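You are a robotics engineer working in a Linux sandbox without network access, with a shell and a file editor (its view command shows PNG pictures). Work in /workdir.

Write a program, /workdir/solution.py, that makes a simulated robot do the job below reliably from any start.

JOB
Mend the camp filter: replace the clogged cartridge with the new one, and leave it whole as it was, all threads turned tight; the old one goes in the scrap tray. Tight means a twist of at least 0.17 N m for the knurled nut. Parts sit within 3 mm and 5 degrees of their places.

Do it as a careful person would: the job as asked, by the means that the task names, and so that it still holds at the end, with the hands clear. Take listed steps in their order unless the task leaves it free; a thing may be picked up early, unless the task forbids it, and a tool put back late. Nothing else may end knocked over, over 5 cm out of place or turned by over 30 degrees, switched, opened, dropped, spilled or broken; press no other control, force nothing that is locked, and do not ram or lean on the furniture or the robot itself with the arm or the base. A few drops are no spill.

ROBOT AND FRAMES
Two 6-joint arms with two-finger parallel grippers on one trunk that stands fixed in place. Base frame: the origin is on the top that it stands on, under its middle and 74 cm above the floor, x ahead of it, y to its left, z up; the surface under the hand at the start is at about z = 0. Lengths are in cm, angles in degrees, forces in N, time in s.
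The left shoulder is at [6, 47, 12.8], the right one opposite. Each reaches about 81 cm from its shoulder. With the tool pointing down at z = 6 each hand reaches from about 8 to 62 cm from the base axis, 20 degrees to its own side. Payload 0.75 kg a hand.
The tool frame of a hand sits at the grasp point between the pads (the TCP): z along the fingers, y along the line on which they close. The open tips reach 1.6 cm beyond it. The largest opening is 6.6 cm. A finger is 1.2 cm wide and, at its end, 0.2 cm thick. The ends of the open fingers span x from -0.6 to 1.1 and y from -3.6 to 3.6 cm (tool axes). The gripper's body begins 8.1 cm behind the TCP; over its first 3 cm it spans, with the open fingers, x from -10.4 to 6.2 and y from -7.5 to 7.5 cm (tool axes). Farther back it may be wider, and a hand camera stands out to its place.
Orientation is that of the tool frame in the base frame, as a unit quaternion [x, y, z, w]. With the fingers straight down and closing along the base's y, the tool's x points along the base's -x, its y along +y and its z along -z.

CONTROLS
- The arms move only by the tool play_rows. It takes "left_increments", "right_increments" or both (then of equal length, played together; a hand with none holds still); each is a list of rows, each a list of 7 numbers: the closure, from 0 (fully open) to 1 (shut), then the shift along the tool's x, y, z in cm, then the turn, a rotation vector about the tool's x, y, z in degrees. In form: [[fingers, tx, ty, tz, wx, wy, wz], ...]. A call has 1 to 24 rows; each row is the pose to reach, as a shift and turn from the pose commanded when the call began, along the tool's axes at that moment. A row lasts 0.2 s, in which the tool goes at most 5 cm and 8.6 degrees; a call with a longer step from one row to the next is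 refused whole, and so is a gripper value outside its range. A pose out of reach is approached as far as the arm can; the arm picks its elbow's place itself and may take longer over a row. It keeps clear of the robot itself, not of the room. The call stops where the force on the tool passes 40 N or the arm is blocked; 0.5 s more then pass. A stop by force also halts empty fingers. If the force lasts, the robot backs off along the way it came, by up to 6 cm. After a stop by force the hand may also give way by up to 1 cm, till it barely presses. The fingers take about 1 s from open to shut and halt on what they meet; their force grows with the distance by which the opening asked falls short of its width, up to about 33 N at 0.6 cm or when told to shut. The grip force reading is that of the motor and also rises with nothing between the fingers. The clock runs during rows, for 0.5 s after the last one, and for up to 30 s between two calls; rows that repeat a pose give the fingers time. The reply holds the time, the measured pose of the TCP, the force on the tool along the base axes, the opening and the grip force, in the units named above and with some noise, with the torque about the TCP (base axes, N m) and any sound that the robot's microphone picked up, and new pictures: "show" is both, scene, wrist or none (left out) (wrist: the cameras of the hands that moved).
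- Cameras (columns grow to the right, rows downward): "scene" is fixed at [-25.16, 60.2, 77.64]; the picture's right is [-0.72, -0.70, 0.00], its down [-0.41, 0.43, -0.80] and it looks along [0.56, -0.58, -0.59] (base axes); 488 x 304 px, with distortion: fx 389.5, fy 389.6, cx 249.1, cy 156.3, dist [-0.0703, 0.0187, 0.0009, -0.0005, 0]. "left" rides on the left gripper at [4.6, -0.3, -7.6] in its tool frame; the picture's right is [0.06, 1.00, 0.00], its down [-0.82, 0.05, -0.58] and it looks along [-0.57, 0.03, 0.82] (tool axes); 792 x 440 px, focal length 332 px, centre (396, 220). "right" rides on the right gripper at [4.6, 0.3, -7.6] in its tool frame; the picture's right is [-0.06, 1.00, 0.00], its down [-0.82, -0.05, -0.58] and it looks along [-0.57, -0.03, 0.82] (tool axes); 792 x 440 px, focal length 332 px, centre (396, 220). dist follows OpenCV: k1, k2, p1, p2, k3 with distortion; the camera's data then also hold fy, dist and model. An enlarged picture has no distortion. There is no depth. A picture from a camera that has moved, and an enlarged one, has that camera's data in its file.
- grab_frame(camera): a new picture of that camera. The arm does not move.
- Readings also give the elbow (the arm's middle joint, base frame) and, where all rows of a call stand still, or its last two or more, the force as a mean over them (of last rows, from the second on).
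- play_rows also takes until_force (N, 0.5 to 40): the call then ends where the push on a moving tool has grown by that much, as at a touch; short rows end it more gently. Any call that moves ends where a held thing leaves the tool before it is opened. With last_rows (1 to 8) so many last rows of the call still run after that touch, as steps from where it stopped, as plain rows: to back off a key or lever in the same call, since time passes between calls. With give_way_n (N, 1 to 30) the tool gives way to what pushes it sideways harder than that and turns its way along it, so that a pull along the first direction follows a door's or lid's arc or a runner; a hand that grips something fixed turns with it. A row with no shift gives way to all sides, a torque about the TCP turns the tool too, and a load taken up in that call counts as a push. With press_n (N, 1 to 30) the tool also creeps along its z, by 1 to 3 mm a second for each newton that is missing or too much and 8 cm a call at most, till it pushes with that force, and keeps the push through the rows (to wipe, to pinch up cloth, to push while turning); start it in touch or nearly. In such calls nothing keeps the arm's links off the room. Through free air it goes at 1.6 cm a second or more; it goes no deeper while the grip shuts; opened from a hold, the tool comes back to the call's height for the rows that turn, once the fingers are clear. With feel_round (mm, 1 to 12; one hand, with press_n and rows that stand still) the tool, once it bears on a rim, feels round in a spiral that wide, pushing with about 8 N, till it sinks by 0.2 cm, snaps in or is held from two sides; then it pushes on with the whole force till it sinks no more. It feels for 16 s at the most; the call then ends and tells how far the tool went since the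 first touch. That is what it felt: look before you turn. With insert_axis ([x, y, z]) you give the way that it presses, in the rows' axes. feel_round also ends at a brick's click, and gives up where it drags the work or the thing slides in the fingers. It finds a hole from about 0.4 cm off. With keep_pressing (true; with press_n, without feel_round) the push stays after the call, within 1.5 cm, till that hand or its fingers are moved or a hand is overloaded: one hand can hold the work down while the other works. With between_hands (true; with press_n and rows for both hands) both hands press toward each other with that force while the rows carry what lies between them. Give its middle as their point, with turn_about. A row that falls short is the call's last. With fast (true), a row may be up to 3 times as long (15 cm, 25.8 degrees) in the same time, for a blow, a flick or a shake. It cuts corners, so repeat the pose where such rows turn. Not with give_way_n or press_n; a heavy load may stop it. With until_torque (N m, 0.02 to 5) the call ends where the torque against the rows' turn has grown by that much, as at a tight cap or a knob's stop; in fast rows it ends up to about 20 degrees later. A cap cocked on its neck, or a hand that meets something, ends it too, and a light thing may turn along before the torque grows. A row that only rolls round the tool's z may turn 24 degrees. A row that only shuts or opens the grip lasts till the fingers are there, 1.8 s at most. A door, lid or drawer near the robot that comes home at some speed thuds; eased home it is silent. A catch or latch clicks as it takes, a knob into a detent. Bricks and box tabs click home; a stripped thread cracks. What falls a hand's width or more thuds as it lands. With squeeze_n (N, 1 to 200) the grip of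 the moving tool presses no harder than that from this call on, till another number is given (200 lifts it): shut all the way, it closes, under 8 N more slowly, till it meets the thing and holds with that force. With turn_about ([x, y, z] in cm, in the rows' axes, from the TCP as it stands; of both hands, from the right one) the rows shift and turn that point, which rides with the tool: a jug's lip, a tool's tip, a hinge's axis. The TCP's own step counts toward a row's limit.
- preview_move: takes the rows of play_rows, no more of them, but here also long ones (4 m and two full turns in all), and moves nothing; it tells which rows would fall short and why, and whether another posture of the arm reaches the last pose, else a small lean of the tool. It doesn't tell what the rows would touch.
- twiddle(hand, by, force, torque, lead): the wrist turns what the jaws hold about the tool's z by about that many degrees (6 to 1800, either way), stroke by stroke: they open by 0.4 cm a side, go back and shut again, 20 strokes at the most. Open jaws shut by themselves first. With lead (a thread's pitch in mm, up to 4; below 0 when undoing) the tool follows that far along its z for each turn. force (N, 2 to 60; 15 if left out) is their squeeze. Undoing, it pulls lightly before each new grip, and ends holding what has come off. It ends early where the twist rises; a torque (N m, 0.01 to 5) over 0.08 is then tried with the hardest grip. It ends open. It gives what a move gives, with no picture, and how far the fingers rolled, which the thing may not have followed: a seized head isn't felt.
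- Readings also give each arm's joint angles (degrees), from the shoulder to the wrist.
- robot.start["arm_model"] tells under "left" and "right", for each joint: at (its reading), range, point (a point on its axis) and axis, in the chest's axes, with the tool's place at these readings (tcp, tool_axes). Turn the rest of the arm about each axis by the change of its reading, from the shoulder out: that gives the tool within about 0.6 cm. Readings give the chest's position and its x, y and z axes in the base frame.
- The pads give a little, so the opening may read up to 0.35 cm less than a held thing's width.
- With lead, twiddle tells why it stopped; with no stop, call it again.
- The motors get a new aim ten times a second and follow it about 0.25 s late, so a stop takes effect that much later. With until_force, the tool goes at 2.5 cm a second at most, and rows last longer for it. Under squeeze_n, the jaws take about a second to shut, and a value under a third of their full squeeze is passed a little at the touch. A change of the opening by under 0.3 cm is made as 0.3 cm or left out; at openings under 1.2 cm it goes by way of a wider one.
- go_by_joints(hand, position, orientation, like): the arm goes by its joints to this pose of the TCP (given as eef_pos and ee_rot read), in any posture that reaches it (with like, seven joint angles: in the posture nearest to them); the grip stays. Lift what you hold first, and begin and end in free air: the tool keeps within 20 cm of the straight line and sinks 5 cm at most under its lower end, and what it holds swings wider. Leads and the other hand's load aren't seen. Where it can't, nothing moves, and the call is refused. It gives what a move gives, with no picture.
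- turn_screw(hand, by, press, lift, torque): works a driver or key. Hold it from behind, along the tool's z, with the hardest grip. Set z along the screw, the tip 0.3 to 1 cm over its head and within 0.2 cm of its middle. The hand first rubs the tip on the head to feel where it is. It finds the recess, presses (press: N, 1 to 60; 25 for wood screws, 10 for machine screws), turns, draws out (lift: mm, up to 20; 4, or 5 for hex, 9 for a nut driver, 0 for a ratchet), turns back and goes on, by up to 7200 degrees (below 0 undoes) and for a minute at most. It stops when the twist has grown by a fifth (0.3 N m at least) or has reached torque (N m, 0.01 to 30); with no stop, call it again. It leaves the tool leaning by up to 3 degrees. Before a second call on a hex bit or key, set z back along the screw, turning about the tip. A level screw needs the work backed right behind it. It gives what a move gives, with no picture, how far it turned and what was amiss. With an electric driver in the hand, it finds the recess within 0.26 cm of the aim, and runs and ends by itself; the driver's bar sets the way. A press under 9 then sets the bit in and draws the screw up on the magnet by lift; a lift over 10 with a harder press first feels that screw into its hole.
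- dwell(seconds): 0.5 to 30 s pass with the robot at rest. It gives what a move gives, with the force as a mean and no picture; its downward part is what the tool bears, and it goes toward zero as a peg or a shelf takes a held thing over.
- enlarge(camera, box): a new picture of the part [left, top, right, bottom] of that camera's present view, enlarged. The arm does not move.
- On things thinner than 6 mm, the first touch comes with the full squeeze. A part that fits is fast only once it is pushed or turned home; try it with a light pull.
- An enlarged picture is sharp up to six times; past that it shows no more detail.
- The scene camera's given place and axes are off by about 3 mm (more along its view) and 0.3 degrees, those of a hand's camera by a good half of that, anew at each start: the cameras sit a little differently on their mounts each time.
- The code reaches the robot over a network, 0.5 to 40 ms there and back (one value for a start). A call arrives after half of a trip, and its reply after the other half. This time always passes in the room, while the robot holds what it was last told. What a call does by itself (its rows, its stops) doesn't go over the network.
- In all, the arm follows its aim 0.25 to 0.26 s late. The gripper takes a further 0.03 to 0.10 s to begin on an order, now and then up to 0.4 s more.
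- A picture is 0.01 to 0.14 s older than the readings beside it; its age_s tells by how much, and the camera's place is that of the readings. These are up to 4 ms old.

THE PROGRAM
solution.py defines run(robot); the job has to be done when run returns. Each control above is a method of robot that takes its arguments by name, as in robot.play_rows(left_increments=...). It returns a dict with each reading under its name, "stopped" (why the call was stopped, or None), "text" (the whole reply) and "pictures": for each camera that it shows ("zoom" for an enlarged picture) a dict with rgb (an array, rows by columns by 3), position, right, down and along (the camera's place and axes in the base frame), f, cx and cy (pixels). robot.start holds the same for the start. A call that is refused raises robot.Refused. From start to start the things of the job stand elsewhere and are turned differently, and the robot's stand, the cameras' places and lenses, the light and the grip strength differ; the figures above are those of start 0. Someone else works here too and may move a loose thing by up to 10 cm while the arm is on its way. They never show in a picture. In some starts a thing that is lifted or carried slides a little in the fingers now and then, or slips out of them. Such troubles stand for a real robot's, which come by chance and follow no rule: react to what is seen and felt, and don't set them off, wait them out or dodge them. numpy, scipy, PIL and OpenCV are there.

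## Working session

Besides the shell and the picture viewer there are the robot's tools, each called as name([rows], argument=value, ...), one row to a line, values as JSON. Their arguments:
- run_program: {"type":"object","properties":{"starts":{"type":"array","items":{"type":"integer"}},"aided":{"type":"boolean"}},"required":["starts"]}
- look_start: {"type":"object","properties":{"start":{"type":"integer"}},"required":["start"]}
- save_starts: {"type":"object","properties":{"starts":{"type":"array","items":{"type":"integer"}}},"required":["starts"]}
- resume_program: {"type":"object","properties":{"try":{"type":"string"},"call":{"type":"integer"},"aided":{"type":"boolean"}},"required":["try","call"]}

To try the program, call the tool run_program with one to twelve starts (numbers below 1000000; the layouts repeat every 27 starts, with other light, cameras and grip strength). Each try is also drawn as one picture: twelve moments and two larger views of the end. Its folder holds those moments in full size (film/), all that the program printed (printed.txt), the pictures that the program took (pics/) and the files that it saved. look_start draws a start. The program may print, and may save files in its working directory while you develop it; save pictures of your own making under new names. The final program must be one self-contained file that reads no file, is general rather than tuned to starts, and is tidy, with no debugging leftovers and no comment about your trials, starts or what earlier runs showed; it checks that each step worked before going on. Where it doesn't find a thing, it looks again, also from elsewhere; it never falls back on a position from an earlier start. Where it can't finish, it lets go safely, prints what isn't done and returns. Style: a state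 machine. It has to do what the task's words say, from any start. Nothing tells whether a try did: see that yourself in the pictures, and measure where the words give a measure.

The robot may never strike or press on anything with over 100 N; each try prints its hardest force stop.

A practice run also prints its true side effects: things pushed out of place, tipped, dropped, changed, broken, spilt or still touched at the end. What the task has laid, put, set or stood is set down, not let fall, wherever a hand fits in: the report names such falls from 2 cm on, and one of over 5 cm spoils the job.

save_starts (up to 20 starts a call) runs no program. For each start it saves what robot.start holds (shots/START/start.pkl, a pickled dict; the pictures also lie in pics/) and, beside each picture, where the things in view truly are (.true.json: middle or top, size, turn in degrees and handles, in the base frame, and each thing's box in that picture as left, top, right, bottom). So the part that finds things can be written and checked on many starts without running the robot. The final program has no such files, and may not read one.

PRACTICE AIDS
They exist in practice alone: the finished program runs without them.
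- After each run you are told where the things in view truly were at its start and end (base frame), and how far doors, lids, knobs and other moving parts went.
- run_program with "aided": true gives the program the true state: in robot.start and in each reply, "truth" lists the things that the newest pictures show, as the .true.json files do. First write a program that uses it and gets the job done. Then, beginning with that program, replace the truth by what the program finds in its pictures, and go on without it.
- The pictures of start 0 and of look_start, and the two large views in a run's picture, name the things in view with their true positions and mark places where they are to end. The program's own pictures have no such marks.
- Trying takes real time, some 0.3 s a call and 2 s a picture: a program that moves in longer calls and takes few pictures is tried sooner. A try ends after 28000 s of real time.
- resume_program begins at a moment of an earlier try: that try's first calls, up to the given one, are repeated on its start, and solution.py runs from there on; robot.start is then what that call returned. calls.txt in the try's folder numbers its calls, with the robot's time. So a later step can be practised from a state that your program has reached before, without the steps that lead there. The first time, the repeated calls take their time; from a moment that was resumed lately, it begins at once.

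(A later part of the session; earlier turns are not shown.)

View /tmp/m441.png

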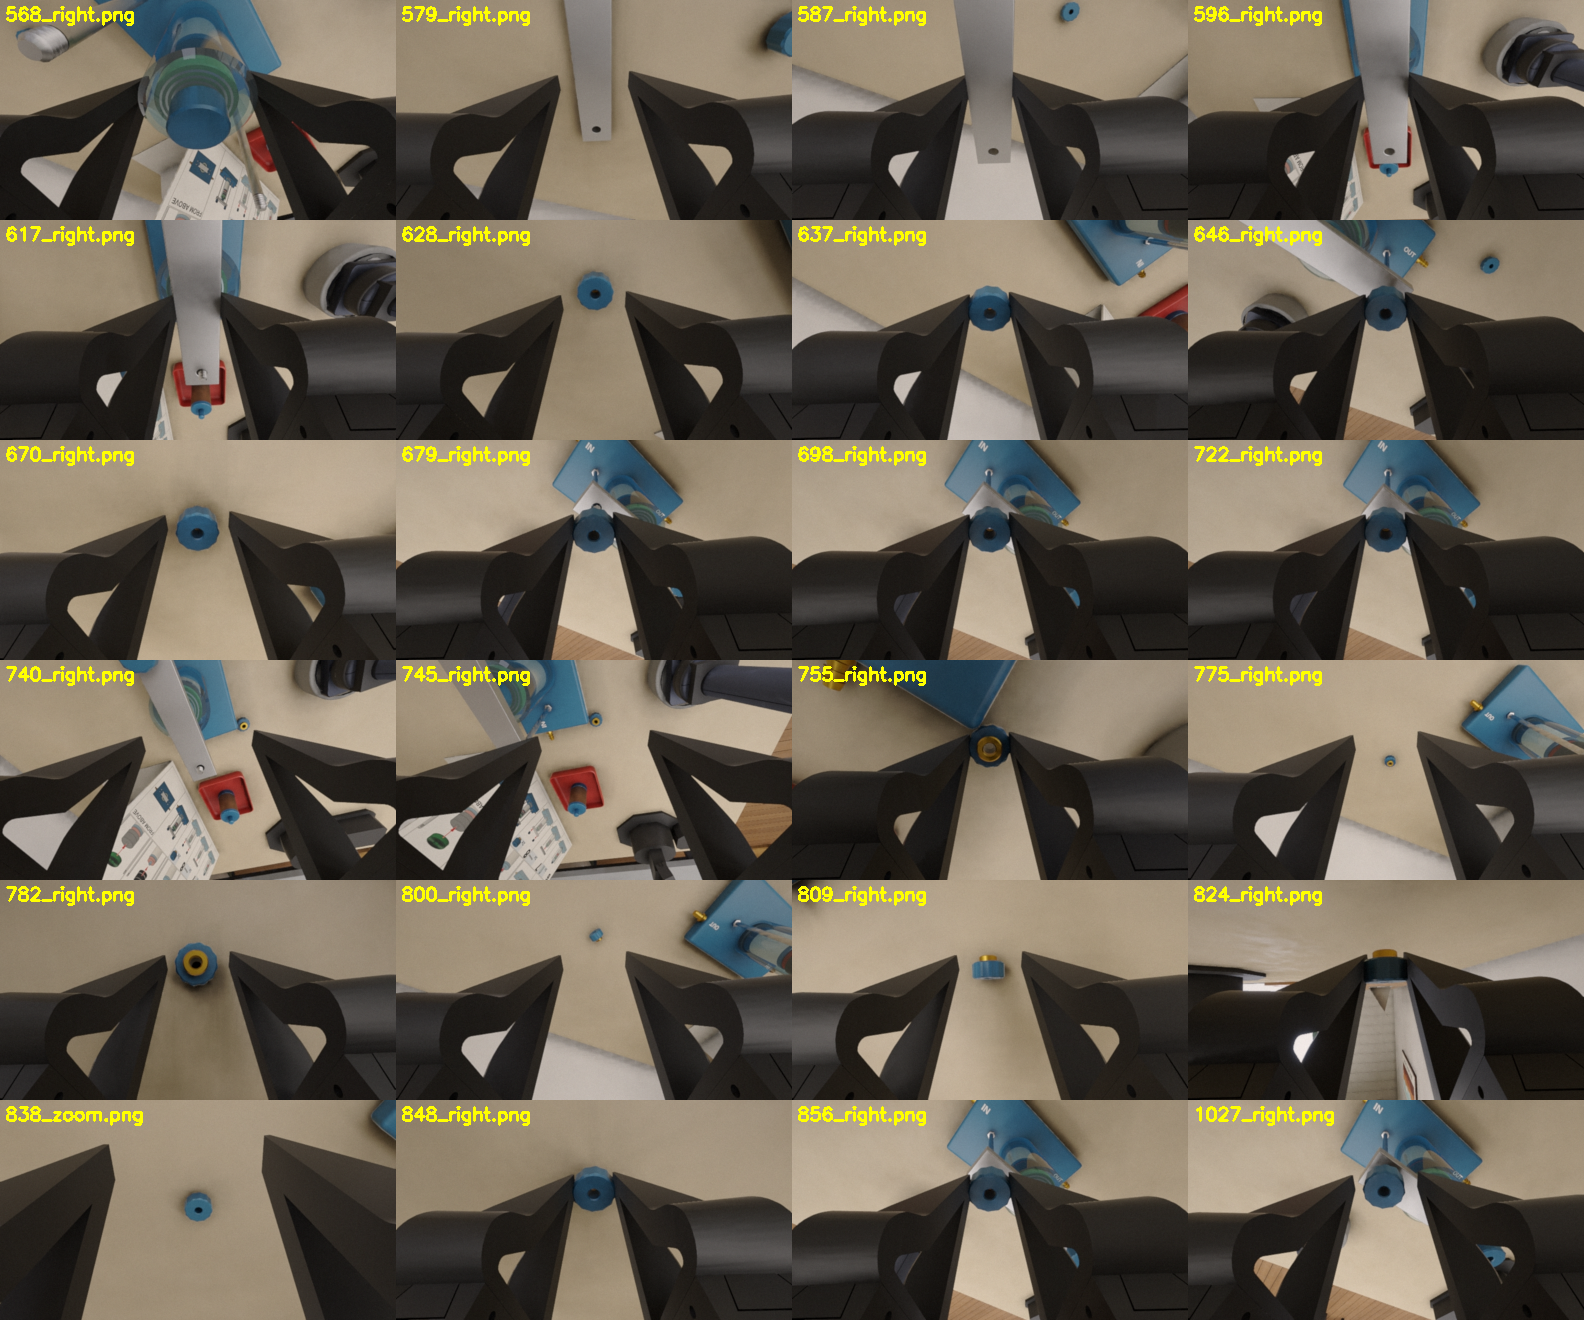

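View /tmp/m435.png

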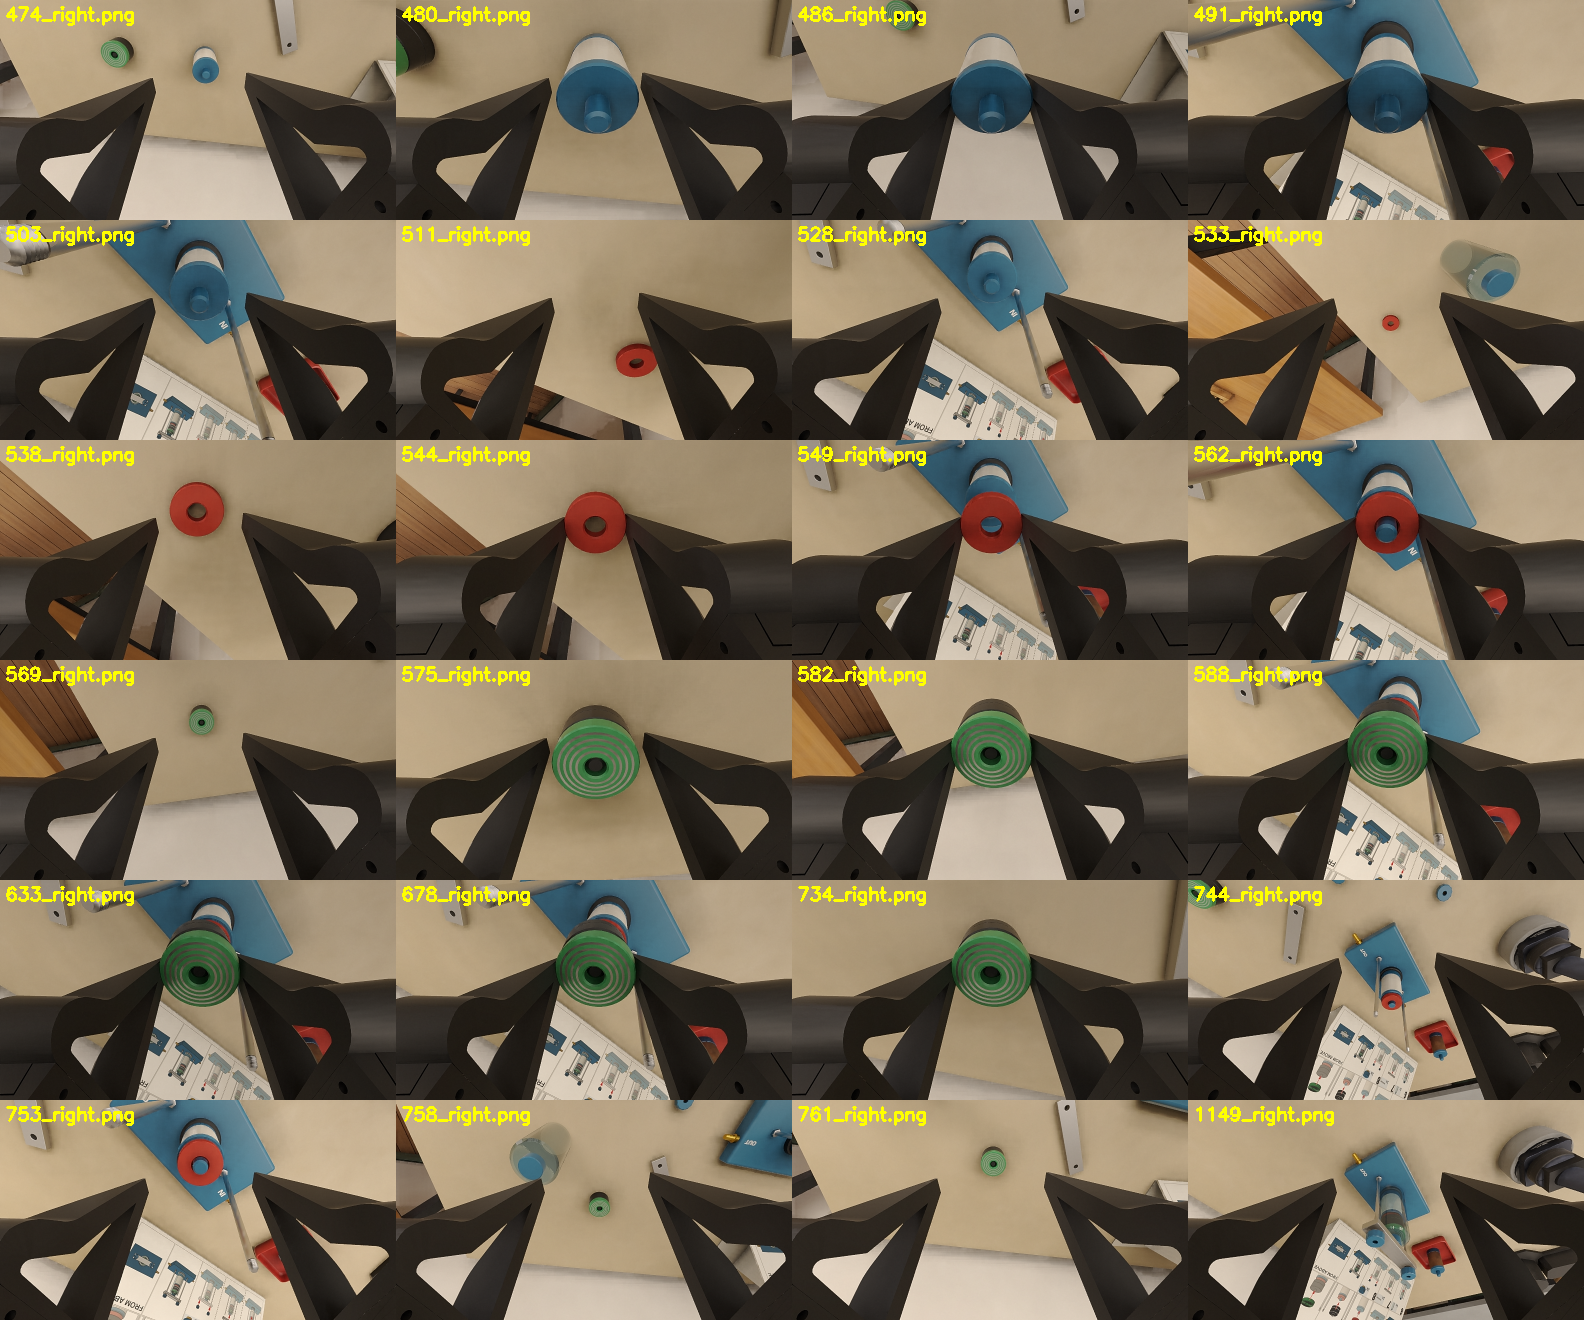

